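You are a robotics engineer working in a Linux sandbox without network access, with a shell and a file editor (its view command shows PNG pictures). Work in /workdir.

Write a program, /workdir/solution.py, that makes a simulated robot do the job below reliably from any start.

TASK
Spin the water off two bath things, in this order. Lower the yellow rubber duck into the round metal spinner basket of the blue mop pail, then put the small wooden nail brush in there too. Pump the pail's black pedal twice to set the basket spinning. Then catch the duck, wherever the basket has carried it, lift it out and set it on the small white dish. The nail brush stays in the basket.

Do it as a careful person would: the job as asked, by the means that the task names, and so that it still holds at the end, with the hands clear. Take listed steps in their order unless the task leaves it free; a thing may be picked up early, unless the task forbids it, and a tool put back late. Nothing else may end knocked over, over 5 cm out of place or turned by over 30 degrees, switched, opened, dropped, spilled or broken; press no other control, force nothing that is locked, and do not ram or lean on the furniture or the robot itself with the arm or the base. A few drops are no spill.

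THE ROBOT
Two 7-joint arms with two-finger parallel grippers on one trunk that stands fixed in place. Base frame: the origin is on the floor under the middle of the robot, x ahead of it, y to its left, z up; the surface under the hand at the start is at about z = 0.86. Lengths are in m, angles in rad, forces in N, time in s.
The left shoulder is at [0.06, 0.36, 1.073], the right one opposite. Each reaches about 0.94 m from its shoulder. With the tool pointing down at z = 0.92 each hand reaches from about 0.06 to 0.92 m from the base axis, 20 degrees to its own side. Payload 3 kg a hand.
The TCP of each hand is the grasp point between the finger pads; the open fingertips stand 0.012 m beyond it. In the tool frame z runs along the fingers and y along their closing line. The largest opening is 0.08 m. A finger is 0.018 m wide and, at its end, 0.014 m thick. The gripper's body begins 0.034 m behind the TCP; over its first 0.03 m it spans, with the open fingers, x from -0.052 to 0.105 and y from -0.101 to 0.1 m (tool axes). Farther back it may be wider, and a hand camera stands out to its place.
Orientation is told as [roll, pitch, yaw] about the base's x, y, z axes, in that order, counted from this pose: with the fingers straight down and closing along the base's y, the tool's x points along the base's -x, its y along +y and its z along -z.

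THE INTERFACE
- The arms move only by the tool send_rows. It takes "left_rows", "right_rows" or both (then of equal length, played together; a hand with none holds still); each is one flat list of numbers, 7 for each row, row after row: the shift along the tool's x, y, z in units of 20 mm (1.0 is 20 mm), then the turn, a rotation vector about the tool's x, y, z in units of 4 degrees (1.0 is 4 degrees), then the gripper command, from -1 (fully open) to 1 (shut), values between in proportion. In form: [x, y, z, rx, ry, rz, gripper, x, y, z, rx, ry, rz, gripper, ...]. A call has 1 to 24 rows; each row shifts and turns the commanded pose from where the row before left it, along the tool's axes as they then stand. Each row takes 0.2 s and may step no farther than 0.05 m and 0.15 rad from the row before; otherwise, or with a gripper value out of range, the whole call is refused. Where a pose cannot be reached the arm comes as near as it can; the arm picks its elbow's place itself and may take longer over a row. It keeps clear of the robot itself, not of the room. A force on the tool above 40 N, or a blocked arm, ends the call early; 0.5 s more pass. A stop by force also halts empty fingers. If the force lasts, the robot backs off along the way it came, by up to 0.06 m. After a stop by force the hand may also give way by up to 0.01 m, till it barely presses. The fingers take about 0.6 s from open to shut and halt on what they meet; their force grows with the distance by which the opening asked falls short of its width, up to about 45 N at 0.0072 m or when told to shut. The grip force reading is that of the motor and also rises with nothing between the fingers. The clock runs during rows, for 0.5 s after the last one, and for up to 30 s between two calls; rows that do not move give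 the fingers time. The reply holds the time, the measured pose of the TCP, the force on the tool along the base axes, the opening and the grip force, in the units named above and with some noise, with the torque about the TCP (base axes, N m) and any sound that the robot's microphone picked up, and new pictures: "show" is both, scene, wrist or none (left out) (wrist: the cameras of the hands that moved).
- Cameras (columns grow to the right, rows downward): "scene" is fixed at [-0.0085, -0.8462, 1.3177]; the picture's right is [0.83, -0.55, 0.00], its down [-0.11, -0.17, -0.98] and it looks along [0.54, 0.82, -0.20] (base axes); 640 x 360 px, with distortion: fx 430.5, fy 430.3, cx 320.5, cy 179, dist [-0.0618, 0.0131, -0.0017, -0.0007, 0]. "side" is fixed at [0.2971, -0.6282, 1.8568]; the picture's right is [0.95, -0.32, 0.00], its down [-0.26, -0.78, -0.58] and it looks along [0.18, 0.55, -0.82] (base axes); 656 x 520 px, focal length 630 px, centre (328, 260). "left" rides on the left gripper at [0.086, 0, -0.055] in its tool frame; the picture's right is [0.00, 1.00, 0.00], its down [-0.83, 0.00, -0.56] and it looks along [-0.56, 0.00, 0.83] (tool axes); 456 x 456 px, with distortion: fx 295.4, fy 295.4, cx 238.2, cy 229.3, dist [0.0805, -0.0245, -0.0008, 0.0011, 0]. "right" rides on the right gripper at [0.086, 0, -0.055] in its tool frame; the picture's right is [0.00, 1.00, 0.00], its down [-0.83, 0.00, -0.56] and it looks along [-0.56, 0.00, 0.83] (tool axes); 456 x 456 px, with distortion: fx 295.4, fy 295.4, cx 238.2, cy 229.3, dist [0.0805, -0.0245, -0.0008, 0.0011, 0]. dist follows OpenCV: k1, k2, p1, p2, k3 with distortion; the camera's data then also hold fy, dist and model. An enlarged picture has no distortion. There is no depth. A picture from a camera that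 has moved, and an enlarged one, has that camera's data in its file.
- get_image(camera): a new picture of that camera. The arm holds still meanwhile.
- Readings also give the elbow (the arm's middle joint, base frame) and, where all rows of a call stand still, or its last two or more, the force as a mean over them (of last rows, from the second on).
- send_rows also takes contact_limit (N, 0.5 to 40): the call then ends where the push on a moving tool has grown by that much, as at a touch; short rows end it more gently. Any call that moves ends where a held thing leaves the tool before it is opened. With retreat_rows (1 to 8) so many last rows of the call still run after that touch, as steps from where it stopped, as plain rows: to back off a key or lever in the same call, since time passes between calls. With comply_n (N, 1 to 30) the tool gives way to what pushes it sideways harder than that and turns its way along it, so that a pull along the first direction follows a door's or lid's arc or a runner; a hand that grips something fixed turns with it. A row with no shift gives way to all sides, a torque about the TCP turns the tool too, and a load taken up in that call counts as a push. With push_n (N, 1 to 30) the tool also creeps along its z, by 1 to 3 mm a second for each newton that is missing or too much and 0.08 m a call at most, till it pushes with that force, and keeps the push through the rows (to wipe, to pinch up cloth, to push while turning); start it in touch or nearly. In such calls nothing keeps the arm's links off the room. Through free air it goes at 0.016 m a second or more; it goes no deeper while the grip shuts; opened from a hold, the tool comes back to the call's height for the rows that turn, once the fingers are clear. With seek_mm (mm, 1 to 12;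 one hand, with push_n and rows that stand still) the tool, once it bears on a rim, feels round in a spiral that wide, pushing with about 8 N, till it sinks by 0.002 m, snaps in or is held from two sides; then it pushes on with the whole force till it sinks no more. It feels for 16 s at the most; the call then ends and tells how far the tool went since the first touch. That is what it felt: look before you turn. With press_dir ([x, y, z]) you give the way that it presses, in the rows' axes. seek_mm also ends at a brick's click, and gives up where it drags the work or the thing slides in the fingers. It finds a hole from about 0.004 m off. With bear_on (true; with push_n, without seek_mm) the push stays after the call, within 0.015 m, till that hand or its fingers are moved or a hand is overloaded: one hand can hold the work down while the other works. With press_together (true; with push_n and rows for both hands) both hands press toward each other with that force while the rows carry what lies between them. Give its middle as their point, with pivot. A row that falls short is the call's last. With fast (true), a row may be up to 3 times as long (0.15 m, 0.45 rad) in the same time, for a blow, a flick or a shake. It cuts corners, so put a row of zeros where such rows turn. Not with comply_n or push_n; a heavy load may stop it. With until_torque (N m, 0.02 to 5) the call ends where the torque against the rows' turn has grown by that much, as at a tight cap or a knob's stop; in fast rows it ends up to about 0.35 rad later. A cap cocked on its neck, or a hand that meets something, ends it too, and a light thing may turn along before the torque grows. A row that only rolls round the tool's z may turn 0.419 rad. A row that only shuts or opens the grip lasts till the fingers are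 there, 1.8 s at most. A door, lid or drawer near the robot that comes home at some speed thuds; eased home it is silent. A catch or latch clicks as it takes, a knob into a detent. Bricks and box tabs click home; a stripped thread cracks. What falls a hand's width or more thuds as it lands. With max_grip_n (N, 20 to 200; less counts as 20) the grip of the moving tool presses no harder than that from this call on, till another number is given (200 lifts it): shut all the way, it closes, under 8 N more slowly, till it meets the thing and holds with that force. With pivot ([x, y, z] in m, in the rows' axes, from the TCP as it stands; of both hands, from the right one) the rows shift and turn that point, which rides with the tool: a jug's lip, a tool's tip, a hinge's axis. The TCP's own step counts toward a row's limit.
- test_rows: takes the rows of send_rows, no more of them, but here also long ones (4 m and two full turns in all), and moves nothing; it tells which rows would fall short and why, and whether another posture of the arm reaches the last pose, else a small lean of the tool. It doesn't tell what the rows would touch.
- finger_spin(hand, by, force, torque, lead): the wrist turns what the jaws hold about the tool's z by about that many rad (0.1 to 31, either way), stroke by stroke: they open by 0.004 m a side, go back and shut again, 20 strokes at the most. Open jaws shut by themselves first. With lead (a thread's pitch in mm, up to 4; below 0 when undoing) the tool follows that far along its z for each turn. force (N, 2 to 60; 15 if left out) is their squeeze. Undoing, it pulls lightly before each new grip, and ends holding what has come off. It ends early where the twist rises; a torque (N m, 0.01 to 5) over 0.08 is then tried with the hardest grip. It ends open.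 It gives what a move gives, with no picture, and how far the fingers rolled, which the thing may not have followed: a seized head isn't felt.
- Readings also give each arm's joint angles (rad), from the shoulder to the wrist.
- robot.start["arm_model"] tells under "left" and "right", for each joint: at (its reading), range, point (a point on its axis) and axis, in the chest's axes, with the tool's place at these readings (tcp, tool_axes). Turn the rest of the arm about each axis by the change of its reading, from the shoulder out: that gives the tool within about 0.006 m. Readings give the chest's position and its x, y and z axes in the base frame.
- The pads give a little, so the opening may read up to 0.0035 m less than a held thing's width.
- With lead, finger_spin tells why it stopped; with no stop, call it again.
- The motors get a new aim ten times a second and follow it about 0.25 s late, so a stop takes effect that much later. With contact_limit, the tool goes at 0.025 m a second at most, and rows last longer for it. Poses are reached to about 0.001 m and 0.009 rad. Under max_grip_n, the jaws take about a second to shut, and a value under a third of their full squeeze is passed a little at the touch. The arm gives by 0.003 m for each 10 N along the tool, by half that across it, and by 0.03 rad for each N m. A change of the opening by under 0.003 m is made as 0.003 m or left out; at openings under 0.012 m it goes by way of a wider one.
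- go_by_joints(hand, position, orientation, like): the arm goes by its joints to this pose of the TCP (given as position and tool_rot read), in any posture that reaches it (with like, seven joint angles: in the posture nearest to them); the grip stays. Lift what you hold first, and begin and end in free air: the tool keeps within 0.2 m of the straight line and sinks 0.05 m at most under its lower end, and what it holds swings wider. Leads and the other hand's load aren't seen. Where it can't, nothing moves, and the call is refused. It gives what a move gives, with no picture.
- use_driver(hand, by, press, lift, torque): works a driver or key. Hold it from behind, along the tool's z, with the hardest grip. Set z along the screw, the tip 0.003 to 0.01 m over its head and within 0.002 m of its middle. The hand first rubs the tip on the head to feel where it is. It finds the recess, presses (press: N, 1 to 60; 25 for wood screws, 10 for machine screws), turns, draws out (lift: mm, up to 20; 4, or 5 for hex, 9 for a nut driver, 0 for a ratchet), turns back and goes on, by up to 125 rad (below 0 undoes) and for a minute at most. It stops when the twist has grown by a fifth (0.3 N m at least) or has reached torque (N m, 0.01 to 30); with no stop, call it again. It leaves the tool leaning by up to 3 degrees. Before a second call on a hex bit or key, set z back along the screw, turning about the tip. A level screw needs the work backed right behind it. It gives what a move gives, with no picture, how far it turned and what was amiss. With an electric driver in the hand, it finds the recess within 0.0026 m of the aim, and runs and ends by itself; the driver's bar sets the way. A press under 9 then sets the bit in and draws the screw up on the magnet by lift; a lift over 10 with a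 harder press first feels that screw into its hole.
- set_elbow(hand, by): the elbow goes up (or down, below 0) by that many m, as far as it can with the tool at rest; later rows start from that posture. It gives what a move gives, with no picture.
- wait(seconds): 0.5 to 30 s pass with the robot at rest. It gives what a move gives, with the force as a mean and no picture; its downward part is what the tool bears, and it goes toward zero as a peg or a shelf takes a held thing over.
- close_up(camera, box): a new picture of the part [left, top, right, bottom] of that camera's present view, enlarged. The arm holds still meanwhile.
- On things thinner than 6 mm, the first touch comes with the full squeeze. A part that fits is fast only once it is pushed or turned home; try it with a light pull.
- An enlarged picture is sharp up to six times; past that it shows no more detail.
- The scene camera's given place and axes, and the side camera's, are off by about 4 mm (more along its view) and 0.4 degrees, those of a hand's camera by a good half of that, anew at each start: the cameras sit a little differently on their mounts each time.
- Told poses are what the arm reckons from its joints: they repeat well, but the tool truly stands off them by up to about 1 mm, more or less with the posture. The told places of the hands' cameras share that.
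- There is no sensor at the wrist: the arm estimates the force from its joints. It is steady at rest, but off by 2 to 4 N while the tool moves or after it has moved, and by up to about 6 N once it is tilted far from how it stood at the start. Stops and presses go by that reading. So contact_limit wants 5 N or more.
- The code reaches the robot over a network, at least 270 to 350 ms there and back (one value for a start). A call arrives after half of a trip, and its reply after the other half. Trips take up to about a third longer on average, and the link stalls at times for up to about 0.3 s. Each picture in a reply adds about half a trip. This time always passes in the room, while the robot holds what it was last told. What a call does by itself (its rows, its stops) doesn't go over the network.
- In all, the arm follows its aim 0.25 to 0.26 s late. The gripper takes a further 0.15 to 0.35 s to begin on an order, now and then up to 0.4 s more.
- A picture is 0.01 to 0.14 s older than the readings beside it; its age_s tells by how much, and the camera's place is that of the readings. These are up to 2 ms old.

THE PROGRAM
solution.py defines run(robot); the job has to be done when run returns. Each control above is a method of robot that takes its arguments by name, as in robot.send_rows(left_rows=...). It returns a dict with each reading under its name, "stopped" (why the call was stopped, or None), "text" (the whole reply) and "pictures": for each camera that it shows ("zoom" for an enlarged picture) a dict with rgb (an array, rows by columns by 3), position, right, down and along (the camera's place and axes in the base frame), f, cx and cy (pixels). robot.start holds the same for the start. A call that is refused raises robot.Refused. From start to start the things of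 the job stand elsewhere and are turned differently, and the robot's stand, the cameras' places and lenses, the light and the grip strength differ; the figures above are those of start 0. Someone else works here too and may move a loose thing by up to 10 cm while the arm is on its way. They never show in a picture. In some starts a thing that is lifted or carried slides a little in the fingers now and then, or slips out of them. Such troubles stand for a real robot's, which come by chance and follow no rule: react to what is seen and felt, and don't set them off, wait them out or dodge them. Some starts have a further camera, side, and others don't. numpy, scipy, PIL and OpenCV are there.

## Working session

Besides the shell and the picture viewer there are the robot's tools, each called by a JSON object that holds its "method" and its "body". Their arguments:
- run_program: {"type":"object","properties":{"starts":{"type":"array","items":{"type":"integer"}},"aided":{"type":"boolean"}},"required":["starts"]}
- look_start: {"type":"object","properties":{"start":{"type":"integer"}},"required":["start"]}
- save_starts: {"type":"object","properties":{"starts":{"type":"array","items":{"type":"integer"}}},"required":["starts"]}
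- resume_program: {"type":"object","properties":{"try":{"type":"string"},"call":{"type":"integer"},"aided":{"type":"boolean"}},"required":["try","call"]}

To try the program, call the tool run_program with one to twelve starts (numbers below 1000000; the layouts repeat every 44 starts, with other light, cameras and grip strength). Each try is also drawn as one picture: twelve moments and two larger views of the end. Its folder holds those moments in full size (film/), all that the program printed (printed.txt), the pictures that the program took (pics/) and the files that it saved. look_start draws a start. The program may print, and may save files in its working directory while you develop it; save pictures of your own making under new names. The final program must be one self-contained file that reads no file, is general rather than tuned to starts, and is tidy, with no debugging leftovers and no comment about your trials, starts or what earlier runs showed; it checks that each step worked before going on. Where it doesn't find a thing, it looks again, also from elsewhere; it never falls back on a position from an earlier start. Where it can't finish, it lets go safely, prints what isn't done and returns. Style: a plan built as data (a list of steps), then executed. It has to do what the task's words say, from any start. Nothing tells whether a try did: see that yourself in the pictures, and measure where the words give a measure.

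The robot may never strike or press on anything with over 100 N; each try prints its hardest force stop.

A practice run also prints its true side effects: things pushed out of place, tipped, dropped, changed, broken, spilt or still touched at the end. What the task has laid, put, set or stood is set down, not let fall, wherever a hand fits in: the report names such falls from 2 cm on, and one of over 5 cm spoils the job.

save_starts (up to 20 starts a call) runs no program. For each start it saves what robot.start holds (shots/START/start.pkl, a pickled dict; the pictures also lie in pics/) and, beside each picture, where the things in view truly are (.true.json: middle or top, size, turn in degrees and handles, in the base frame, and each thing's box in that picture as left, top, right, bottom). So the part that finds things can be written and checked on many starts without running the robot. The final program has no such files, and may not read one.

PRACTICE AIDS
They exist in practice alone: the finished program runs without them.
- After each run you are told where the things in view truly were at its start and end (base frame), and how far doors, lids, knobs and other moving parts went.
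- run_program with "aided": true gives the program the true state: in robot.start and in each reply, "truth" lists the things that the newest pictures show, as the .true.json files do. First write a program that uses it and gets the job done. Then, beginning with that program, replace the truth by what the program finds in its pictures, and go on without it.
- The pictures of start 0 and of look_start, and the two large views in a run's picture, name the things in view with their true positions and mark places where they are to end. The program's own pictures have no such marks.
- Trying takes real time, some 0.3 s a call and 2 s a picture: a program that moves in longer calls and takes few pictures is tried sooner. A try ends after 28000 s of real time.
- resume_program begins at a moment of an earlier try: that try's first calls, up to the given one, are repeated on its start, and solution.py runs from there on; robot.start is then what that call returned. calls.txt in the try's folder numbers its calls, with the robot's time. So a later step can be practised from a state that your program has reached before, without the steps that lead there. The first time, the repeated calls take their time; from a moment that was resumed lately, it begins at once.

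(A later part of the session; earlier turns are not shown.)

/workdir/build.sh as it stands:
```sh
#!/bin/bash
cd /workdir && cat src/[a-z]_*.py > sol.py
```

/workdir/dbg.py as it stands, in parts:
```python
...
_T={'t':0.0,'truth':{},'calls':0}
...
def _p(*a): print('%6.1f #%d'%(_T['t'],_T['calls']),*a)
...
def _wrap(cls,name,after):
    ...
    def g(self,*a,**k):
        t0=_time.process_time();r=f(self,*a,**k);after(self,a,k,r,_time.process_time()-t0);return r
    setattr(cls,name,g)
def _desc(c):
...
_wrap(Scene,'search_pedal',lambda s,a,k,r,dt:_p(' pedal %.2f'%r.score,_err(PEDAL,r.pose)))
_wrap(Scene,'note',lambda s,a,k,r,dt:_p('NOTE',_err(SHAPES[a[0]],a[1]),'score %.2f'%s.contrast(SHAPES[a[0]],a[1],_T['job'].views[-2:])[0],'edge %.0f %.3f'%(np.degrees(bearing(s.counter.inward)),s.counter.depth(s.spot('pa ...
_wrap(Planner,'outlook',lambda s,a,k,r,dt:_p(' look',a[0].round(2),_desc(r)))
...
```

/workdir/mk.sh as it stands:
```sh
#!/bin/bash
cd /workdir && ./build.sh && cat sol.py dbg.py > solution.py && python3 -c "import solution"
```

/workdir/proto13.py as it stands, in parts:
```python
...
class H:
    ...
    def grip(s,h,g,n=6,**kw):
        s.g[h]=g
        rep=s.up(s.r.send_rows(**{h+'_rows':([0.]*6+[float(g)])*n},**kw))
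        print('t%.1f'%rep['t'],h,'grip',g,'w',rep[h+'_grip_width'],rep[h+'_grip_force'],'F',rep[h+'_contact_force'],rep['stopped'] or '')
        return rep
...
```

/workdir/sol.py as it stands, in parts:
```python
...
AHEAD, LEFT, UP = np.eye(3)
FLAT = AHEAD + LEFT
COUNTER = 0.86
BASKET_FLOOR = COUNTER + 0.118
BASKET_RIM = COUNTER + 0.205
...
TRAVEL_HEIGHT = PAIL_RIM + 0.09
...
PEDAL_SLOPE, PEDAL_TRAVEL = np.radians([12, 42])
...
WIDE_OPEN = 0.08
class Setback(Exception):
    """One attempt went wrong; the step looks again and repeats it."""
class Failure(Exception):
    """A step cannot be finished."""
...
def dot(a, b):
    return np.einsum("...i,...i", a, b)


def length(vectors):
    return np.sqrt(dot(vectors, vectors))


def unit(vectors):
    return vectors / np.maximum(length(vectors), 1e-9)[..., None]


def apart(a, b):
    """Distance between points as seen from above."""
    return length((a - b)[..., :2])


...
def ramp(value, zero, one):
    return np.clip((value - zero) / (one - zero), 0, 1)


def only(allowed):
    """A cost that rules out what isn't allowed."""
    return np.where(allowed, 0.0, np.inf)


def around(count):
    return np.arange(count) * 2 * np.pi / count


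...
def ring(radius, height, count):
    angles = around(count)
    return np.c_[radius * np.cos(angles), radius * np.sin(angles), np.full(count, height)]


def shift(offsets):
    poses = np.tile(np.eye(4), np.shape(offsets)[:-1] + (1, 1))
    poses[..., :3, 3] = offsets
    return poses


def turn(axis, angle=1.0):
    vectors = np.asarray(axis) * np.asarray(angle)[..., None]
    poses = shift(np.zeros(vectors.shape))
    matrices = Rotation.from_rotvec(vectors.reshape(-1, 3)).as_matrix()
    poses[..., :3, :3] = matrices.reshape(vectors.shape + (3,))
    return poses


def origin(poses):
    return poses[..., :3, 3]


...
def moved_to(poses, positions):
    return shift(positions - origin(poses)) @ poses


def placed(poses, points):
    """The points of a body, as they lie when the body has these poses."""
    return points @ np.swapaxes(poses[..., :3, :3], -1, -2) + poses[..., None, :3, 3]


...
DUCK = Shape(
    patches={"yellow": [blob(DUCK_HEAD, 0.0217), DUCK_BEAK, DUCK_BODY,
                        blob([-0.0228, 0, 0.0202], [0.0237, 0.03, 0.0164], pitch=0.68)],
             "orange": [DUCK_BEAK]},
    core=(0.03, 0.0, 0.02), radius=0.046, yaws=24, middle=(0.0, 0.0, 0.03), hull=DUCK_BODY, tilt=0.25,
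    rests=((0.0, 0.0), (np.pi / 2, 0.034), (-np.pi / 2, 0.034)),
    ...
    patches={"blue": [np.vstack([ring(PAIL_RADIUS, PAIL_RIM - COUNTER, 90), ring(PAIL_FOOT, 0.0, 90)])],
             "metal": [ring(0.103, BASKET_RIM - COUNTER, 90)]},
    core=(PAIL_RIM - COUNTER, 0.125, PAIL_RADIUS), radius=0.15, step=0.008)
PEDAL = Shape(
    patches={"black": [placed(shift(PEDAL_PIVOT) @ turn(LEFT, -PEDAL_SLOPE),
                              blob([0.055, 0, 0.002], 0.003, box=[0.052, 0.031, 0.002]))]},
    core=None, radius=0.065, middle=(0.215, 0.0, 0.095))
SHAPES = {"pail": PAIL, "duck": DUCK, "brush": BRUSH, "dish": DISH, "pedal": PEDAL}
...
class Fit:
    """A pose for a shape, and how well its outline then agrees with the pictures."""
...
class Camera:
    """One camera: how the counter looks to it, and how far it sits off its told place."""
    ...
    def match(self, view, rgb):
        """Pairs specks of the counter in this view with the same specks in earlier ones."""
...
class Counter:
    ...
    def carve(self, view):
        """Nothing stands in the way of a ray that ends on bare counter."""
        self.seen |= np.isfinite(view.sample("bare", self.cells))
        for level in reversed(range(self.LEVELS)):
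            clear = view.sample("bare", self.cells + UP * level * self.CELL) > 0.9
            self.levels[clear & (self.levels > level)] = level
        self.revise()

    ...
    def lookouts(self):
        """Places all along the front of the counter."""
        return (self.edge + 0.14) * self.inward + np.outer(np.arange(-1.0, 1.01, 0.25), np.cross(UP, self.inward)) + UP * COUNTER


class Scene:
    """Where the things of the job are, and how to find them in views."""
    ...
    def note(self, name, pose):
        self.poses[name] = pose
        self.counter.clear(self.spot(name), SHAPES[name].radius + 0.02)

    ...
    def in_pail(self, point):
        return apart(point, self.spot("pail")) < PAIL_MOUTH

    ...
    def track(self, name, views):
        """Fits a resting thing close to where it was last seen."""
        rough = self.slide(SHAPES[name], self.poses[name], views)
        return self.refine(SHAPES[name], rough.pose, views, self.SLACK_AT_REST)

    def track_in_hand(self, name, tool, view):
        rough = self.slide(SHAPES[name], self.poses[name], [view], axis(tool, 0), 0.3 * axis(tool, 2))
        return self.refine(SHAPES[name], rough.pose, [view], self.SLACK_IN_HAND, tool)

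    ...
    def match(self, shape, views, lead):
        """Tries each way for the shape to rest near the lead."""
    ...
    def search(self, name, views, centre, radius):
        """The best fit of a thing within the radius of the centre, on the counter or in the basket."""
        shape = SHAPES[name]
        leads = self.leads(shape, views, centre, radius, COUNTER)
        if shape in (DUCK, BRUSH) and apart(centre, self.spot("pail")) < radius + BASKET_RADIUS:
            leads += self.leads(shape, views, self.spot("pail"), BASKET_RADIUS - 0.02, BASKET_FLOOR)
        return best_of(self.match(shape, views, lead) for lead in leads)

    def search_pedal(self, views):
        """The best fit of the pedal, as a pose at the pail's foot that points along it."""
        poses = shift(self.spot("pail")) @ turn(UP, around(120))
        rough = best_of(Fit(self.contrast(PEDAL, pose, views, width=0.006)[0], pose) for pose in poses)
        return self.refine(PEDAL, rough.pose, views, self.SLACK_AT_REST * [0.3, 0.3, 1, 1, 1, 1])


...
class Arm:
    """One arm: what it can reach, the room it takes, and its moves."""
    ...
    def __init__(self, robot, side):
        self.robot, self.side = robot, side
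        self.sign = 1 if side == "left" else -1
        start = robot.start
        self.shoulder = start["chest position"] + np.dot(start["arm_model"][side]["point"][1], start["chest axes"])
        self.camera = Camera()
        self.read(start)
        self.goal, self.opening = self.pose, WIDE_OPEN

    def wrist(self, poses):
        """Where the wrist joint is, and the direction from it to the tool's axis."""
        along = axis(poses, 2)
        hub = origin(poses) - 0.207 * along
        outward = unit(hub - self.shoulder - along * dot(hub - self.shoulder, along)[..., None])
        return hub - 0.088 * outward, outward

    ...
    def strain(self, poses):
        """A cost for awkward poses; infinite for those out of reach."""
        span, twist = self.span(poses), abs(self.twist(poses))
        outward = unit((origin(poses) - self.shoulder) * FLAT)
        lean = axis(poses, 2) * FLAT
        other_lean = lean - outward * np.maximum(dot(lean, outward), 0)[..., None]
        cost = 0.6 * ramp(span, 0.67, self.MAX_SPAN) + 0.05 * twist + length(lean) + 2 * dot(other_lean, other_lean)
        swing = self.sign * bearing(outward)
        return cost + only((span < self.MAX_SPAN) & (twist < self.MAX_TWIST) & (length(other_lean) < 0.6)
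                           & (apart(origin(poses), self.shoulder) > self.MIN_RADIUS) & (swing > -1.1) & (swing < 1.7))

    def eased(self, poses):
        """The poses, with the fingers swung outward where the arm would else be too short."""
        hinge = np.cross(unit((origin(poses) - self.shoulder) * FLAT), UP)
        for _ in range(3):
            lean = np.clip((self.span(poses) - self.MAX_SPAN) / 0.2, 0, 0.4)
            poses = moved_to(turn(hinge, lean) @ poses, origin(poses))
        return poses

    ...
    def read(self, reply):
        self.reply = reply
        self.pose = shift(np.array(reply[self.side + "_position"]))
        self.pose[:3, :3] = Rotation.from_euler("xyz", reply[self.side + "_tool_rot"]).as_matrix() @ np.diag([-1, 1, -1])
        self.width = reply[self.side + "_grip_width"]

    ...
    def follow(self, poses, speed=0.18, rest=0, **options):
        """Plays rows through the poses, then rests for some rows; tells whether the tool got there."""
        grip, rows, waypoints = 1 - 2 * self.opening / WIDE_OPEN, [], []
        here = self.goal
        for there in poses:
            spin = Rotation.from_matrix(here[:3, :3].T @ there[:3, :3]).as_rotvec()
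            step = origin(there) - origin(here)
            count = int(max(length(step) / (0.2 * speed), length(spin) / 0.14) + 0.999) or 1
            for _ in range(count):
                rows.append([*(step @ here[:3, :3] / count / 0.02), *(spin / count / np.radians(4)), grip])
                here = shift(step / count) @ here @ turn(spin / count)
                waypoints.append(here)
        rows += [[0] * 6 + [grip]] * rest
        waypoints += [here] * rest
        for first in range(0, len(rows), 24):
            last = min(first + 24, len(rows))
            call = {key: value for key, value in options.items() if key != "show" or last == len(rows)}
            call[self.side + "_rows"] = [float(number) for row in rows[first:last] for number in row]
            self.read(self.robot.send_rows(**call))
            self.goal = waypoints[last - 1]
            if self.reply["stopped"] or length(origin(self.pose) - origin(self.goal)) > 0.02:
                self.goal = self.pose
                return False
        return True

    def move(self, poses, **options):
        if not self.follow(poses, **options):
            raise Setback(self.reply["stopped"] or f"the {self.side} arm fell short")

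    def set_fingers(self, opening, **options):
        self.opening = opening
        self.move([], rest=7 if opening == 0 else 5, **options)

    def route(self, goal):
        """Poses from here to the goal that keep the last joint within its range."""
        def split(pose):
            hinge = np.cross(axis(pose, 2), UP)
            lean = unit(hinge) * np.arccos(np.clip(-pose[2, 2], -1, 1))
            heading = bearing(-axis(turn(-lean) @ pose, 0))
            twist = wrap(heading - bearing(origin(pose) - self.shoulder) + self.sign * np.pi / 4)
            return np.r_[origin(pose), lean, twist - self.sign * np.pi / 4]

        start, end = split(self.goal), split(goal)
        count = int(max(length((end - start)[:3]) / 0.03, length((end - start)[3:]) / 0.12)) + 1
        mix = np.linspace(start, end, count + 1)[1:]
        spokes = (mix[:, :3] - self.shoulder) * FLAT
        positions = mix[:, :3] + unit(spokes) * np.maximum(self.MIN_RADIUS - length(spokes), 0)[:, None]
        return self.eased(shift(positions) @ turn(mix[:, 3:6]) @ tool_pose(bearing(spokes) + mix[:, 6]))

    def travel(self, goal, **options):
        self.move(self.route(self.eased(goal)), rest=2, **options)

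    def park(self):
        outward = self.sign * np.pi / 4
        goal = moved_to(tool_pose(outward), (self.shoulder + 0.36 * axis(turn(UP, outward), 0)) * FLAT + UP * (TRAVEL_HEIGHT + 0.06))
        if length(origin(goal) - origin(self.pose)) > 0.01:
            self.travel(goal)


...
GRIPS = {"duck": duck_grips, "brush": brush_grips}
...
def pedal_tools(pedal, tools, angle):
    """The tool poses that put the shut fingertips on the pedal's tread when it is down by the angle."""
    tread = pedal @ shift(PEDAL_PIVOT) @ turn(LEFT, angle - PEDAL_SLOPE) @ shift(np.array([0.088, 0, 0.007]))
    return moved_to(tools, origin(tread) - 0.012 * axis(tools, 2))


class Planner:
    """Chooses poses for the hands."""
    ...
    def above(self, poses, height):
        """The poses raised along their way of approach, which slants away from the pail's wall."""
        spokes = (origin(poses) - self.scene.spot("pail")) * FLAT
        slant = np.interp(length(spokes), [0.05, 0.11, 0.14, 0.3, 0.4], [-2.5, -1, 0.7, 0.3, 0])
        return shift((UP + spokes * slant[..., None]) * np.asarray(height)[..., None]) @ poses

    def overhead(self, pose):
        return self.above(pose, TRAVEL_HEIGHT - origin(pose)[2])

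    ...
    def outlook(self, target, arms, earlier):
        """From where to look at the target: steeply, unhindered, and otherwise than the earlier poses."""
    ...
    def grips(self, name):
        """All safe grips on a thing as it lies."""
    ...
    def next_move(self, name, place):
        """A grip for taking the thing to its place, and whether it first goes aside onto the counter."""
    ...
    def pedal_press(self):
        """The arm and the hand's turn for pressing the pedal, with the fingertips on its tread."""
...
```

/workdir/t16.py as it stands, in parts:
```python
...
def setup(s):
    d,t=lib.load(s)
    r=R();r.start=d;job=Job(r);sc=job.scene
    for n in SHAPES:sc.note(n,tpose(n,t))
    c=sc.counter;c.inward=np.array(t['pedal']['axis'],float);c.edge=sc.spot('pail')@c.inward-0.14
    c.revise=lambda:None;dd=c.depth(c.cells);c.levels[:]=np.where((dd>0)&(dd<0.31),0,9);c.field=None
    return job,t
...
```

```bash
cd /workdir && python3 - <<'EOF'
import re
def sub(f,a,b,n=1):
    s=open(f).read();assert s.count(a)>=1,(f,a);open(f,'w').write(s.replace(a,b) if n==0 else s.replace(a,b,n))
sub('src/b_shapes.py','ring(0.103, BASKET_RIM - COUNTER, 90)','ring(0.1045, BASKET_RIM + 0.002 - COUNTER, 90)')
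f='src/e_arm.py'
sub(f,"        self.goal, self.opening = self.pose, WIDE_OPEN\n","        self.opening = WIDE_OPEN\n")
sub(f,"here = self.goal","here = self.pose")
sub(f,"""            self.goal = waypoints[last - 1]
            if self.reply["stopped"] or length(origin(self.pose) - origin(self.goal)) > 0.02:
                self.goal = self.pose
""","""            if self.reply["stopped"] or length(origin(self.pose) - origin(waypoints[last - 1])) > 0.025:
""")
sub(f,"split(self.goal)","split(self.pose)")
sub(f,"cost = 0.6 * ramp(span, 0.67, self.MAX_SPAN) + 0.05 * twist + length(lean) + 2 * dot(other_lean, other_lean)",
 "cost = 0.6 * ramp(span, 0.67, self.MAX_SPAN) + 2 * ramp(span, 0.36, 0.25) + 0.05 * twist\n        cost += length(lean) + 2 * dot(other_lean, other_lean)")
sub(f,"only((span < self.MAX_SPAN) &","only((span > 0.25) & (span < self.MAX_SPAN) &")
EOF
cat > src/g_job.py <<'EOF'
# --------------------------------------------------------------------------------- job

class Job:
    """The robot at work: its checks and actions."""

    GRIP_FORCE = {"duck": 20, "brush": 25}
    HOVER = 0.07

    def __init__(self, robot):
        self.arms = [Arm(robot, side) for side in ("left", "right")]
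        self.scene = Scene()
        self.planner = Planner(self.scene, self.arms)
        self.arm = None             # the arm at work; the other one is parked
        self.load = None            # the name of what it holds
        self.held = None            # the pose of that in the tool's frame
        self.aside = False          # whether that is on its way to the counter
        self.strokes = 0
        self.before_spin = None     # where the things lay in the pail
        self.outlooks = []          # target and tool pose of each look
        self.fresh = []             # target and view of each look since things last changed
        self.start_views = [arm.view(overview=True) for arm in self.arms]
        for view in self.start_views:
            self.scene.counter.carve(view)
        self.start_views += [Camera().view(picture, overview=True)
                             for name, picture in robot.start["pictures"].items() if name in ("scene", "side")]

    # Moving.

    def use(self, arm):
        for other in self.arms:
            if other is not arm:
                other.park()
        self.arm = arm

    def follow_load(self):
        """Keeps the scene up to date with what the hand holds, and notices when that is lost."""
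        if self.load:
            self.scene.poses[self.load] = self.arm.pose @ self.held
            if not self.arm.holding:
                raise Setback(f"the {self.load} slipped out of the fingers")

    def column(self, pose, top, bottom):
        """Poses along the way of approach to a pose, from one height above it to another."""
        heights = np.linspace(top, bottom, int(abs(top - bottom) / 0.025) + 2)[1:]
        return self.arm.eased(self.planner.above(pose, heights))

    def lower(self, pose, height, force=8, **options):
        """Feels its way down to a height above the pose; gives how much of the way was left at a touch."""
        self.fresh = []
        start = origin(self.arm.pose)[2] - origin(pose)[2]
        self.arm.follow(self.column(pose, max(start, height), height), rest=1, contact_limit=force, **options)
        self.follow_load()
        return origin(self.arm.pose)[2] - origin(pose)[2] - height

    def rise(self):
        height = TRAVEL_HEIGHT - origin(self.arm.pose)[2]
        if height > 0.015:
            self.arm.move(self.column(self.arm.pose, 0, height), speed=0.13)
            self.follow_load()

    def recover(self):
        """After a setback: lets go unless a thing is safely held, and takes the hand up."""
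        self.fresh = []
        if self.arm is None:
            return
        if self.load and not self.arm.holding:
            self.scene.poses[self.load] = self.arm.pose @ self.held
            self.load = None
        if not self.load and 0.01 < self.arm.width and self.arm.opening == 0:
            self.arm.set_fingers(0.07)
        self.rise()

    # Looking.

    def look(self, target, arm=None):
        """Takes a view of the target from a new direction, if a hand gets near it."""
        arms = [arm] if arm else [self.arm] if self.load else sorted(self.arms, key=lambda each: each is not self.arm)
        choice = self.planner.outlook(target, arms, [pose for aim, pose in self.outlooks[-3:] if apart(aim, target) < 0.1])
        if choice.cost == np.inf:
            return
        self.use(choice.arm)
        self.outlooks.append((target, choice.tool))
        self.arm.opening = 0.0 if self.load else WIDE_OPEN
        self.arm.follow(self.arm.route(choice.tool), rest=2, show="wrist")
        self.follow_load()
        view = self.arm.view(overview=True)
        self.scene.counter.carve(view)
        self.fresh.append((target, view))

    def sights(self, target, count):
        """At least so many fresh views of the target, or none."""
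        for _ in range(count + 1):
            views = [view for aim, view in self.fresh if length(aim - target) < 0.09][-3:]
            if len(views) >= count:
                return views
            self.look(target)
        return []

    def aim(self, name, point):
        """What to look at for a thing that may be at the point: all of the basket, if it is in there."""
        if name == "pail" or (name in GRIPS and self.scene.in_pail(point)):
            return (point if name == "pail" else self.scene.spot("pail")) * FLAT + UP * BASKET_FLOOR
        return point * FLAT + UP * (COUNTER + 0.02)

    def places_for(self, name):
        """Where to look for a thing, the likeliest place first."""
        if name in self.scene.poses:
            near = self.scene.spot(name)
            del self.scene.poses[name]
        else:
            centre = 0.4 * AHEAD if name == "pail" else self.scene.spot("pail")
            guess = self.scene.search(name, self.start_views, centre, 0.9)
            near = SHAPES[name].centre(guess.pose) if guess.likely else centre
        places = sorted(self.scene.counter.lookouts(), key=lambda place: apart(place, near))
        return [near, near] + ([self.scene.spot("pail")] if name in GRIPS else []) + places

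    def stays(self, name, views):
        """Whether the views show a thing where it was last seen."""
        fit = self.scene.track(name, views)
        return fit.likely and apart(origin(fit.pose), origin(self.scene.poses[name])) < 0.01

    def find(self, name):
        """Looks for a thing until views from two sides agree on it; gives those views."""
        for place in self.places_for(name):
            views = self.sights(self.aim(name, place), 1)
            if name in GRIPS and self.scene.in_pail(place):
                views = self.find("pail")
            guess = self.scene.search(name, views, place, 0.25) if views else Fit()
            if guess.likely:
                spot = SHAPES[name].centre(guess.pose)
                views = self.sights(self.aim(name, spot), 2)
                fit = self.scene.match(SHAPES[name], views, spot)
                if fit.sure:
                    self.scene.note(name, fit.pose)
                    return views
            self.fresh = []
        raise Failure(f"the {name} was not found")

    def get_ready(self, arm, target):
        """Takes an arm into use; its camera has to have compared a few views of the counter."""
        self.use(arm)
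        for _ in range(3):
            if len(arm.camera.matches) < 3:
                self.look(target, arm)

    # Carrying things.

    def approach(self, name, pose, heights):
        """Goes down toward a pose, keeping it on the thing by a look at each height; gives that pose."""
        self.arm.travel(self.planner.overhead(pose))
        for height in heights:
            if self.lower(pose, height, show="wrist") > 0.005:
                raise Setback(f"the hand met something on its way to the {name}")
            fit = self.scene.track(name, [self.arm.view()])
            change = fit.pose @ np.linalg.inv(self.scene.poses[name]) @ pose
            if not fit.likely or apart(origin(change), origin(pose)) > 0.012:
                raise Setback(f"the {name} is no longer where it was")
            self.scene.poses[name], pose = fit.pose, moved_to(pose, origin(change))
        return pose

    def see_load(self, view):
        fit = self.scene.track_in_hand(self.load, self.arm.pose, view)
        if fit.likely:
            self.held = np.linalg.inv(self.arm.pose) @ fit.pose
            self.follow_load()

    def pick(self, name, grip):
        self.get_ready(grip.arm, self.aim(name, self.scene.spot(name)))
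        self.arm.opening = grip.opening
        pose = self.approach(name, grip.tool, [self.HOVER, 0.0])
        if apart(origin(pose), origin(self.arm.pose)) > 0.003:
            self.arm.move([pose], speed=0.02)
        self.arm.set_fingers(0.0, max_grip_n=self.GRIP_FORCE[name])
        if not self.arm.holding or self.arm.width > 0.056:
            raise Setback(f"the fingers didn't close well on the {name}")
        self.load, self.held = name, np.linalg.inv(grip.tool) @ grip.thing
        self.arm.move(self.column(pose, 0, 0.025), speed=0.025, rest=1, show="wrist")
        self.follow_load()
        self.see_load(self.arm.view())
        self.rise()

    def choose_setting(self, place):
        opening = min(self.arm.width + 0.016, WIDE_OPEN)
        for aside in (self.aside, True):
            setting = self.planner.setting(self.arm, self.load, self.held, opening, place, aside)
            if setting.arm:
                self.aside = aside
                return setting
        raise Setback(f"no safe way to set the {self.load} down was found")

    def check_place(self, place, view):
        if not self.aside and not self.stays(place, [view]):
            self.recover()
            self.find(place)
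            raise Setback(f"the {place} was not where it was expected")

    def set_down(self, place):
        setting = self.choose_setting(place)
        self.arm.travel(self.planner.overhead(setting.tool), show="wrist")
        self.follow_load()
        view = self.arm.view()
        self.see_load(view)
        self.check_place(place, view)
        setting = self.choose_setting(place)
        self.arm.travel(self.planner.overhead(setting.tool))
        if self.lower(setting.tool, 0.02, show="wrist") > 0.005:
            raise Setback(f"the hand met something on its way to the {place}")
        if place == "dish":
            self.check_place(place, self.arm.view())
        self.lower(setting.tool, -0.001, force=5)
        self.arm.set_fingers(setting.opening)
        self.load = None
        self.arm.move(self.column(self.arm.pose, 0, 0.04), speed=0.05)
        self.rise()

    def carry(self, name, place):
        if not self.load:
            grip, self.aside = self.planner.next_move(name, place)
            self.pick(name, grip)
        self.set_down(place)

    def lies(self, name, place):
        """Whether the thing is seen to lie in the pail's basket, or on the dish."""
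        if self.load:
            return False
        views = self.find(name)
        if place == "pail":
            return self.scene.in_pail(self.scene.spot(name))
        if apart(self.scene.spot(name), self.scene.spot(place)) < 0.1 and not self.stays(place, views):
            self.find(place)
        return apart(self.scene.spot(name), self.scene.spot(place)) < 0.022

    # Pumping.

    def find_pedal(self):
        """Looks round the pail for its pedal, then at the pedal itself."""
        views = self.find("pail")
        for side in np.cross(UP, self.scene.counter.inward) * [[-1], [1]]:
            guess = self.scene.search_pedal(views + self.start_views)
            target = PEDAL.centre(guess.pose) if guess.likely else self.scene.spot("pail") + 0.22 * side + 0.1 * UP
            views = self.sights(target, 2)
            fit = self.scene.search_pedal(views)
            if fit.sure:
                self.scene.note("pedal", fit.pose)
                return
        raise Setback("the pedal was not found")

    def contents(self):
        """Points of the duck and the brush, as they are now seen to lie in the pail."""
        for name in GRIPS:
            self.find(name)
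        points = [placed(self.scene.poses["duck"], DUCK.body[:, :3]), self.scene.spot("brush")]
        return np.vstack(points) - self.scene.spot("pail")

    def pump(self, count):
        if self.strokes >= count:
            raise Failure("the pedal was pumped, but the basket didn't turn")
        if self.before_spin is None:
            self.before_spin = self.contents()
        self.find_pedal()
        press = self.planner.pedal_press()
        self.get_ready(press.arm, self.scene.spot("pedal"))
        self.arm.opening = 0.0
        self.lower(self.approach("pedal", press.tool, [self.HOVER]), 0.01)

        def arc(*shares):
            return [pedal_tools(self.scene.poses["pedal"], press.tool, share * PEDAL_TRAVEL) for share in shares]

        while self.strokes < count:
            self.arm.follow(arc(0.0, 0.3, 0.6, 0.85, 1.06), speed=0.2)
            if origin(self.arm.pose)[2] > origin(arc(0.9)[0])[2] and not self.arm.reply["stopped"]:
                self.arm.follow(arc(1.0))
            pressed = origin(self.arm.pose)[2] < origin(arc(0.8)[0])[2]
            self.strokes += pressed
            self.arm.move(arc(0.6, 0.3, 0.0, -0.25), speed=0.2)
            if not pressed:
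                raise Setback("the pedal didn't go all the way down")
        self.rise()

    def await_rest(self):
        """Watches the basket until two pictures in a row show the duck in the same place."""
        self.look(self.aim("pail", self.scene.spot("pail")))
        before = 0
        for _ in range(30):
            self.arm.move([], rest=5, show="wrist")
            now = cv2.blur(np.nan_to_num(self.arm.view().maps["yellow"]), (7, 7))
            if abs(now - before).sum() < 0.12 * now.sum():
                self.fresh = []
                return
            before = now
        raise Failure("the basket didn't come to rest")

    def spun(self, count):
        """Whether all strokes are made and the basket has carried its load round and come to rest."""
        if self.strokes < count:
            return False
        self.await_rest()
        return apart(self.contents(), self.before_spin).max() > 0.004

    # Beginning and end.

    def known(self, *names):
        return all(name in self.scene.poses for name in names)

    def survey(self, *names):
        for name in names:
            if not self.known(name):
                self.find(name)

    def hands_clear(self):
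        return self.arm is None

    def withdraw(self):
        self.use(None)

    def give_up(self):
        """Sets down what is held, on the counter if it can, and takes the hands away."""
        self.recover()
        if self.load:
            self.aside = True
            self.set_down("pail")
        self.withdraw()


@dataclass
class Step:
    """A part of the job: the action is repeated until the check holds."""
    what: str
    check: Callable
    action: Callable
    arguments: tuple = ()


PLAN = [
    Step("find the things", Job.known, Job.survey, ("pail", "dish", "brush")),
    Step("lower the duck into the basket", Job.lies, Job.carry, ("duck", "pail")),
    Step("put the brush into the basket", Job.lies, Job.carry, ("brush", "pail")),
    Step("pump the pedal twice and let the basket spin", Job.spun, Job.pump, (2,)),
    Step("set the duck on the dish", Job.lies, Job.carry, ("duck", "dish")),
    Step("leave the brush in the basket", Job.lies, Job.carry, ("brush", "pail")),
    Step("take the hands away", Job.hands_clear, Job.withdraw),
]
ATTEMPTS = 12


def perform(job, step):
    troubled = False
    for _ in range(ATTEMPTS):
        try:
            if troubled:
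                job.recover()
            troubled = False
            if step.check(job, *step.arguments):
                return
            step.action(job, *step.arguments)
        except Setback as setback:
            print(f"{step.what}: {setback}; trying again")
            troubled = True
    raise Failure("too many attempts went wrong")


def run(robot):
    job = Job(robot)
    for index, step in enumerate(PLAN):
        try:
            perform(job, step)
            print(f"done: {step.what}")
        except (Failure, robot.Refused) as failure:
            print(f"stopped: {failure}")
            for left in PLAN[index:-1]:
                print(f"not done: {left.what}")
            try:
                job.give_up()
            except (Setback, Failure, robot.Refused) as trouble:
                print(f"not done: {PLAN[-1].what} ({trouble})")
            return
EOF
python3 - <<'EOF'
s=open('/workdir/dbg.py').read()
s=s.replace("_T['job'].views[-2:]","[v for _,v in _T['job'].fresh[-2:]]")
s=s.replace("""    return r
Arm.follow=_f""","""        w=self.wrist(self.pose)[0];sp=length(w-self.shoulder);ch=unit(w-self.shoulder);el=np.array(self.reply[self.side+'_elbow'])-self.shoulder
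        ac=unit(np.cross(ch,UP));sw=np.degrees(np.arctan2(el@ac,el@np.cross(ac,ch)))
        if abs(sw)>20 or (origin(self.pose)[2]<1.12 and 'contact_limit' in k):_p('  swivel %.0f'%sw,self.side,self.reply[self.side+'_joint angles'],self.reply[self.side+'_contact_force'])
    return r
Arm.follow=_f""")
open('/workdir/dbg.py','w').write(s)
EOF
./mk.sh && python3 - <<'EOF'
import sys;sys.path.insert(0,'/workdir')
import os;os.chdir('/workdir')
import rv
from sol import *
a,b,c=rv.views('runs/018_start0',[115,116,117],0.0)
f=lambda v:cv2.blur(np.nan_to_num(v.maps["yellow"]),(7,7))
print(abs(f(a)-f(b)).sum()/f(b).sum(),abs(f(a)-f(c)).sum()/f(b).sum(),f(b).sum())
EOF
cat t16.py
```

```text
0.027298538 1.875215 7839.0977
import sys,time,os,lib
from sol import *
class R:pass
def tpose(name,t):
    k={'pail':'basket'}.get(name,name);x=t[k]
    if name=='pail':return shift(np.array(x['top'])*FLAT+UP*COUNTER)
    if name=='pedal':return shift(np.array(t['basket']['top'])*FLAT+UP*COUNTER)@turn(UP,bearing(np.array(x['axis']))-np.pi/2)
    p=shift(np.array(x['centre'])*FLAT+UP*(COUNTER+SHAPES[name].rests[0][1]))@turn(UP,np.radians(x['yaw']))
    return p
def desc(c):
    a=c.arm;lean=np.arccos(min(1,-c.tool[2,2]))
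    return f"{a.side[0]} c{c.cost:4.1f} lean{lean:4.2f} sp{a.span(c.tool):.2f} tw{a.twist(c.tool):4.1f}"
def setup(s):
    d,t=lib.load(s)
    r=R();r.start=d;job=Job(r);sc=job.scene
    for n in SHAPES:sc.note(n,tpose(n,t))
    c=sc.counter;c.inward=np.array(t['pedal']['axis'],float);c.edge=sc.spot('pail')@c.inward-0.14
    c.revise=lambda:None;dd=c.depth(c.cells);c.levels[:]=np.where((dd>0)&(dd<0.31),0,9);c.field=None
    return job,t
def carry(job,name,place):
    sc,pl=job.scene,job.planner;out=''
    for i in range(4):
        t0=time.time()
        try:g,aside=pl.next_move(name,place)
        except Setback as e:return out+f' FAIL {e}'
        held=np.linalg.inv(g.tool)@g.thing
        st=pl.setting(g.arm,name,held,0.054,place,aside)
        skew=np.degrees(wrap(2*(bearing(axis(g.tool,0))-bearing(axis(sc.poses[name],0))))/2)
        out+=f' [{"aside " if aside else ""}{desc(g)} sk{skew:3.0f} > {desc(st)} {time.time()-t0:.1f}s]'
        th=st.thing;fl=sc.floor_under(SHAPES[name],origin(th))
        sc.note(name,shift(origin(th)*FLAT+UP*(fl+SHAPES[name].rests[0][1]))@turn(UP,bearing(axis(th,0))))
        if not aside:
            if place=='pail':
                v=sc.spot('pail')-origin(th);lv,pc=hanging(SHAPES[name],held,BASKET_FLOOR)
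                out+=f" r{apart(origin(th),sc.spot('pail')):.3f} f{np.degrees(wrap(bearing(axis(th,0))-bearing(v))):.0f} fall{origin(th)[2]-origin(sc.poses[name])[2]:.3f}"
            return out
    return out+' LOOP'
if __name__=='__main__':
  for s in [int(x) for x in sys.argv[1:]]:
    job,t=setup(s);sc=job.scene
    print(s,'duck ',carry(job,'duck','pail'))
    print(s,'brush',carry(job,'brush','pail'))
    if os.environ.get('SHORT'):continue
    try:print(s,'pedal',desc(job.planner.pedal_press()))
    except Setback as e:print(s,'pedal FAIL',e)
    c=shift(sc.spot('pail'));rot=c@turn(UP,s*1.7)@np.linalg.inv(c)
    for n in GRIPS:sc.poses[n]=rot@sc.poses[n]
    print(s,'out  ',carry(job,'duck','dish'),flush=True)
```

```bash
cd /workdir && python3 - <<'EOF'
def sub(f,a,b):
    s=open(f).read();assert s.count(a)==1,(f,a);open(f,'w').write(s.replace(a,b))
sub('src/g_job.py',"            del self.scene.poses[name]\n","")
EOF
./mk.sh; cat > t20.py <<'EOF'
from t16 import *
for s in [int(x) for x in sys.argv[1:]] or range(44):
    job,t=setup(s);sc=job.scene;c=shift(sc.spot('pail')*FLAT+UP*BASKET_FLOOR)
    out=f'{s:2d} {sc.spot("pail")[:2].round(2)}'
    for r,face in((0.056,0),(0.054,45),(0.05,90),(0.045,180)):
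        out+=' |'
        for b in around(12):
            sc.poses['duck']=c@turn(UP,b)@shift(AHEAD*r)@turn(UP,np.pi+np.radians(face))
            sc.poses['brush']=c@turn(UP,b+2.0)@shift(np.array([0.06,0,0.017]))@turn(UP,np.pi/2)
            g=list(job.planner.grips('duck'))
            m=min([x.cost for x in g],default=np.inf)
            out+='X' if m==np.inf else str(min(int(m),9))
    print(out,flush=True)
EOF
time python3 t20.py
```

```text
 0 [ 0.53 -0.2 ] |000000000000 |000000000000 |111111111111 |111111111111
 1 [ 0.53 -0.2 ] |000000000000 |000000000000 |111111111111 |111111111111
 2 [ 0.53 -0.1 ] |000000000000 |000000000000 |111111111111 |111111111111
 3 [ 0.73 -0.15] |000000001000 |000000001100 |111111112211 |111111112111
 4 [ 0.68 -0.05] |000000000000 |000000000000 |111111111111 |111111111111
 5 [ 0.73 -0.1 ] |000000001100 |000000001100 |111111112211 |111111112211
 6 [ 0.73 -0.2 ] |000000011000 |000000001100 |111111112211 |111111122111
 7 [ 0.48 -0.15] |000000000000 |000000000000 |111111111111 |111111111111
 8 [ 0.73 -0.1 ] |000000001100 |000000001100 |111111112211 |111111112211
 9 [ 0.73 -0.15] |000000001000 |000000001100 |111111112211 |111111112111
10 [ 0.53 -0.2 ] |000000000000 |000000000000 |111111111111 |111111111111
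11 [ 0.73 -0.1 ] |000000001100 |000000001100 |111111112211 |111111112211
12 [ 0.68 -0.05] |000000000000 |000000000000 |111111111111 |111111111111
13 [ 0.58 -0.05] |000000000000 |000000000000 |111111111111 |111111111111
14 [ 0.48 -0.15] |000000000000 |000000000000 |111111111111 |111111111111
15 [ 0.73 -0.1 ] |000000001100 |000000001100 |111111112211 |111111112211
16 [ 0.43 -0.1 ] |000000000000 |000000000000 |111111111111 |111111111111
17 [0.59 0.44] |000011000000 |000001100000 |111112211111 |111112111111
18 [ 0.45 -0.59] |000000110000 |000000110000 |111111221111 |111111221111
19 [ 0.63 -0.2 ] |000000011000 |000000001100 |111111112211 |111111122111
20 [ 0.68 -0.05] |000000000000 |000000000000 |111111111111 |111111111111
21 [ 0.43 -0.1 ] |000000000000 |000000000000 |111111111111 |111111111111
22 [ 0.48 -0.15] |000000000000 |000000000000 |111111111111 |111111111111
23 [ 0.78 -0.05] |111120002121 |211221002322 |222222112X33 |XX444111X444
24 [ 0.48 -0.15] |000000000000 |000000000000 |111111111111 |111111111111
25 [ 0.52 -0.59] |000000110000 |000000010000 |111111121111 |111111221111
26 [ 0.68 -0.05] |000000000000 |000000000000 |111111111111 |111111111111
27 [ 0.48 -0.15] |000000000000 |000000000000 |111111111111 |111111111111
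28 [ 0.53 -0.2 ] |000000000000 |000000000000 |111111111111 |111111111111
29 [0.62 0.41] |000011000000 |000001100000 |111112211111 |111122111111
30 [ 0.68 -0.15] |000000001100 |000000001100 |111111112211 |111111112111
31 [ 0.73 -0.1 ] |000000001100 |000000001100 |111111112211 |111111112211
32 [ 0.68 -0.15] |000000001100 |000000001100 |111111112211 |111111112111
33 [ 0.48 -0.15] |000000000000 |000000000000 |111111111111 |111111111111
34 [ 0.68 -0.15] |000000001100 |000000001100 |111111112211 |111111112111
35 [ 0.48 -0.15] |000000000000 |000000000000 |111111111111 |111111111111
36 [ 0.58 -0.15] |000000000000 |000000000000 |111111111111 |111111111111
37 [ 0.53 -0.1 ] |000000000000 |000000000000 |111111111111 |111111111111
38 [ 0.48 -0.15] |000000000000 |000000000000 |111111111111 |111111111111
39 [ 0.68 -0.15] |000000001100 |000000001100 |111111112211 |111111112111
40 [ 0.41 -0.62] |000000110000 |000000110000 |111111221111 |111111221111
41 [ 0.68 -0.1 ] |000000001100 |000000001100 |111111111211 |111111112211
42 [ 0.73 -0.15] |000000001000 |000000001100 |111111112211 |111111112111
43 [ 0.73 -0.1 ] |000000001100 |000000001100 |111111112211 |111111112211
real	0m37.019s
user	0m38.512s
sys	0m0.676s
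```

{"method": "run_program", "body": {"starts": [3,6], "aided": true}}

```text
start 3: the program ran to its end; ended at 898 s after 130 calls; force stops 0; side effects: none; picture: runs/019_start3/film.png
truly, at the start (base frame, m): rubber duck middle [0.73, 0.174, 0.898], turned -90.0 degrees; mop spinner basket top [0.73, -0.15, 0.978], turned 1.0 degrees; nail brush middle [0.634, 0.257, 0.877], turned 47.0 degrees; mop pail pedal middle [0.73, -0.367, 0.956], turned to -0.0 degrees (shut 0.0, open 42.0); tablet dish middle [0.731, 0.41, 0.867], turned -71.0 degrees; mop spinner basket middle [0.73, -0.15, 1.001], turned to 1.3 degrees (shut 0.0, open 360.0)
truly, at the end (base frame, m): rubber duck middle [0.727, -0.114, 1.016], turned -84.0 degrees; mop spinner basket top [0.73, -0.15, 0.978], turned -59.0 degrees; nail brush middle [0.686, -0.432, 0.877], turned -15.0 degrees; mop pail pedal middle [0.73, -0.367, 0.956], turned to -0.0 degrees (shut 0.0, open 42.0); tablet dish middle [0.731, 0.41, 0.867], turned -71.0 degrees
truly, parts that move: mop pail pedal turns from 0 (shut) to 42 (open) degrees: -0 at the start, -0 to 3.4 on the way, -0 at the end; mop spinner basket turns from 0 (shut) to 360 (open) degrees: 1.3 at the start, 1.2 to 1020.7 on the way, 1020.7 at the end; brush washer switch slides from 0 (shut) to 14 (open) mm: 0 at the start, 0 to 0 on the way, 0 at the end; toothbrush button slides from 0 (shut) to 4 (open) mm: -0 at the start, -0 to -0 on the way, -0 at the end; steriliser start button slides from 0 (shut) to 4 (open) mm: -0 at the start, -0 to -0 on the way, -0 at the end; nail polish drawer slides from 0 (shut) to 370 (open) mm: 0 at the start, 0 to 0 on the way, 0 at the end; brush washer disc turns from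 0 (shut) to 360 (open) degrees: -0 at the start, -0 to -0 on the way, -0 at the end; battery drawer slides from 0 (shut) to 370 (open) mm: 0 at the start, 0 to 0 on the way, 0 at the end
yaw -14 up 1.00 ERR 1.0 -0.9 0.0 yaw 1 tilt 0 1 views 0.4s
 782.3 #117  look [ 0.69 -0.43  0.88] right c0.3 (0.687 -0.458 1.190) head 90 lean 0.12 span 0.63 tw 1.0 op 0.080
 787.4 #118 NOTE brush (0.687 -0.433 0.877) yaw 165 up 1.00 ERR 1.0 -1.2 -0.0 yaw 0 tilt 0 score 0.68 edge 1 0.151
 787.4 #118 MOVE ('brush', 'pail') right c1.0 (0.663 -0.427 0.893) head 135 lean 0.15 span 0.50 tw 1.7 op 0.074 aside False held [ 0.022 -0.005  0.019] 24.3s
 824.9 #120   STOP stopped in row 10 (right hand): the force on the tool changed by as much as was asked; the commanded pose now 
 824.9 #120   off right [-0.2 -2.8 20.6] 0.006 span 0.501 tw 1.68 [0.518, 0.267, -0.651, 2.061, 0.106, 0.747, -2.546] [-1.0, -2.5, -0.2]
 824.9 #120   swivel -10 right [0.518, 0.267, -0.651, 2.061, 0.106, 0.747, -2.546] [-1.0, -2.5, -0.2]
 824.9 #120  lower to 0.070 left 0.0206
put the brush into the basket: the hand met something on its way to the brush; trying again
 827.7 #121  look [ 0.69 -0.43  0.88] right c0.2 (0.712 -0.433 1.190) head 180 lean 0.12 span 0.63 tw 2.5 op 0.080
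 830.4 #122  search 0.57 brush (0.684 -0.433 0.877) yaw 166 up -1.00 ERR -2.5 -1.4 0.0 yaw 1 tilt 0 1 views 0.4s
 830.4 #122  look [ 0.68 -0.43  0.88] right c0.7 (0.684 -0.408 1.190) head -90 lean 0.12 span 0.63 tw -2.3 op 0.080
 841.4 #124   swivel -32 right [0.827, 0.476, -1.234, 1.445, 0.562, 1.581, 1.18] [0.0, -1.3, 2.0]
 841.4 #124 NOTE brush (0.687 -0.433 0.877) yaw 166 up 1.00 ERR 0.6 -1.0 -0.0 yaw 1 tilt 0 score 0.61 edge 1 0.151
 841.4 #124 MOVE ('brush', 'pail') right c1.0 (0.662 -0.427 0.893) head 136 lean 0.15 span 0.49 tw 1.7 op 0.074 aside False held [ 0.022 -0.005  0.019] 25.2s
 886.0 #127   STOP stopped in row 10 (right hand): the force on the tool changed by as much as was asked; the commanded pose now 
 886.0 #127   off right [-1.2 -3.2 19.8] 0.010 span 0.501 tw 1.68 [0.63, 0.288, -0.768, 2.07, 0.162, 0.74, -2.588] [-2.0, -2.8, 3.3]
 886.0 #127   swivel -12 right [0.63, 0.288, -0.768, 2.07, 0.162, 0.74, -2.588] [-2.0, -2.8, 3.3]
 886.0 #127  lower to 0.070 left 0.0198
put the brush into the basket: the hand met something on its way to the brush; trying again
stopped: too many attempts went wrong
not done: put the brush into the basket
not done: pump the pedal twice and let the basket spin
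not done: set the duck on the dish
not done: leave the brush in the basket
 897.8 #130   swivel 25 right [-0.152, -0.693, -0.426, 2.185, -0.267, 1.599, 0.286] [0.8, -1.8, 1.7]
 897.8 #130 END cpu 319 spin 1020.7

start 6: the program ran to its end; ended at 138 s after 31 calls; force stops 0; side effects: none; picture: runs/019_start6/film.png
truly, at the start (base frame, m): rubber duck middle [0.631, 0.037, 0.898], turned -95.0 degrees; mop spinner basket top [0.73, -0.2, 0.978], turned 1.0 degrees; nail brush middle [0.731, -0.012, 0.877], turned -177.0 degrees; mop pail pedal middle [0.73, -0.417, 0.956], turned to -0.0 degrees (shut 0.0, open 42.0); tablet dish middle [0.649, 0.265, 0.867], turned 175.0 degrees; mop spinner basket middle [0.73, -0.2, 1.001], turned to 1.3 degrees (shut 0.0, open 360.0); spin mop pail middle [0.73, -0.21, 0.98], turned 0.0 degrees
truly, at the end (base frame, m): rubber duck middle [0.631, 0.037, 0.898], turned -95.0 degrees; mop spinner basket top [0.73, -0.2, 0.978], turned 1.0 degrees; nail brush middle [0.731, -0.012, 0.877], turned -177.0 degrees; mop pail pedal middle [0.73, -0.417, 0.956], turned to -0.0 degrees (shut 0.0, open 42.0); tablet dish middle [0.649, 0.265, 0.867], turned 175.0 degrees
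truly, parts that move: mop pail pedal turns from 0 (shut) to 42 (open) degrees: -0 at the start, -0 to -0 on the way, -0 at the end; mop spinner basket turns from 0 (shut) to 360 (open) degrees: 1.3 at the start, 1.3 to 1.3 on the way, 1.3 at the end; brush washer switch slides from 0 (shut) to 14 (open) mm: 0 at the start, 0 to 0 on the way, 0 at the end; toothbrush button slides from 0 (shut) to 4 (open) mm: -0 at the start, -0 to -0 on the way, -0 at the end; steriliser start button slides from 0 (shut) to 4 (open) mm: -0 at the start, -0 to -0 on the way, -0 at the end
5   0.98] right c1.8 (0.230 -0.635 1.190) head 90 lean 0.41 span 0.46 tw 1.7 op 0.080
  83.6 #19  search 0.02 pail (0.327 -0.389 0.860) yaw -0 up 1.00 ERR -403.1 -188.6 1 views 0.0s
  83.6 #19  look [0.23 0.25 0.98] right c1.0 (0.360 0.215 1.190) head 165 lean 0.41 span 0.66 tw 0.9 op 0.080
  93.1 #21   swivel 25 right [0.361, 0.508, 0.86, 1.262, 0.026, 1.592, -1.716] [0.6, -2.7, -2.3]
  93.1 #21  search 0.00 none 1 views 0.0s
  93.1 #21  look [ 0.23 -0.75  0.98] right c0.0 (0.232 -0.749 1.190) head 30 lean 0.12 span 0.46 tw 0.9 op 0.080
 103.5 #23  search 0.04 pail (0.308 -0.595 0.860) yaw -0 up 1.00 ERR -421.8 -394.9 1 views 0.0s
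 103.5 #23  look [0.23 0.5  0.98] left c1.8 (0.230 0.635 1.190) head -90 lean 0.41 span 0.46 tw -1.7 op 0.080
 113.7 #25   swivel -56 left [0.126, -0.935, -0.852, 2.217, -0.288, 1.833, -2.037] [0.3, -1.0, 0.3]
 113.7 #25  search 0.04 pail (0.331 0.372 0.860) yaw -0 up 1.00 ERR -398.6 572.3 1 views 0.0s
 113.7 #25  look [ 0.23 -1.    0.98] right c0.7 (0.230 -1.002 1.190) head -75 lean 0.12 span 0.69 tw -0.8 op 0.080
 123.3 #27   STOP stopped in row 14 (right hand): the arm was blocked (hand on something outside); the commanded pose is now the
 123.3 #27   TEXT the right wrist leant on something, up to 97 N
 123.3 #27   TEXT hardest press of base, trunk or arm so far: 38 N
 123.3 #27   off right [ 9.2 41.   7.4] 0.031 span 0.688 tw -0.78 [-1.4, 0.314, 0.148, 1.306, -0.042, 1.635, 0.024] [-0.3, -0.3, 2.0]
 123.3 #27  search 0.00 none 1 views 0.0s
 123.3 #27  look [0.23 0.75 0.98] left c0.7 (0.231 0.752 1.190) head 60 lean 0.12 span 0.49 tw 0.7 op 0.080
 127.3 #28   TEXT the right wrist leant on something, up to 5 N
 127.3 #28   TEXT hardest press of base, trunk or arm so far: 38 N
 129.7 #29   TEXT hardest press of base, trunk or arm so far: 38 N
 129.7 #29  search 0.00 none 1 views 0.0s
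 129.7 #29  look [0.23 1.   0.98] left c0.1 (0.231 1.002 1.190) head 60 lean 0.12 span 0.69 tw 0.5 op 0.080
 133.1 #30   TEXT hardest press of base, trunk or arm so far: 38 N
 133.1 #30   swivel 22 left [-0.911, 0.545, -0.613, 1.059, 0.255, 1.735, -0.391] [0.4, -0.2, 1.0]
 133.1 #30  search 0.00 none 1 views 0.0s
stopped: the pail was not found
not done: lower the duck into the basket
not done: put the brush into the basket
not done: pump the pedal twice and let the basket spin
not done: set the duck on the dish
not done: leave the brush in the basket
 137.4 #31   TEXT hardest press of base, trunk or arm so far: 38 N
 137.4 #31 END cpu 12 spin 1.3
```

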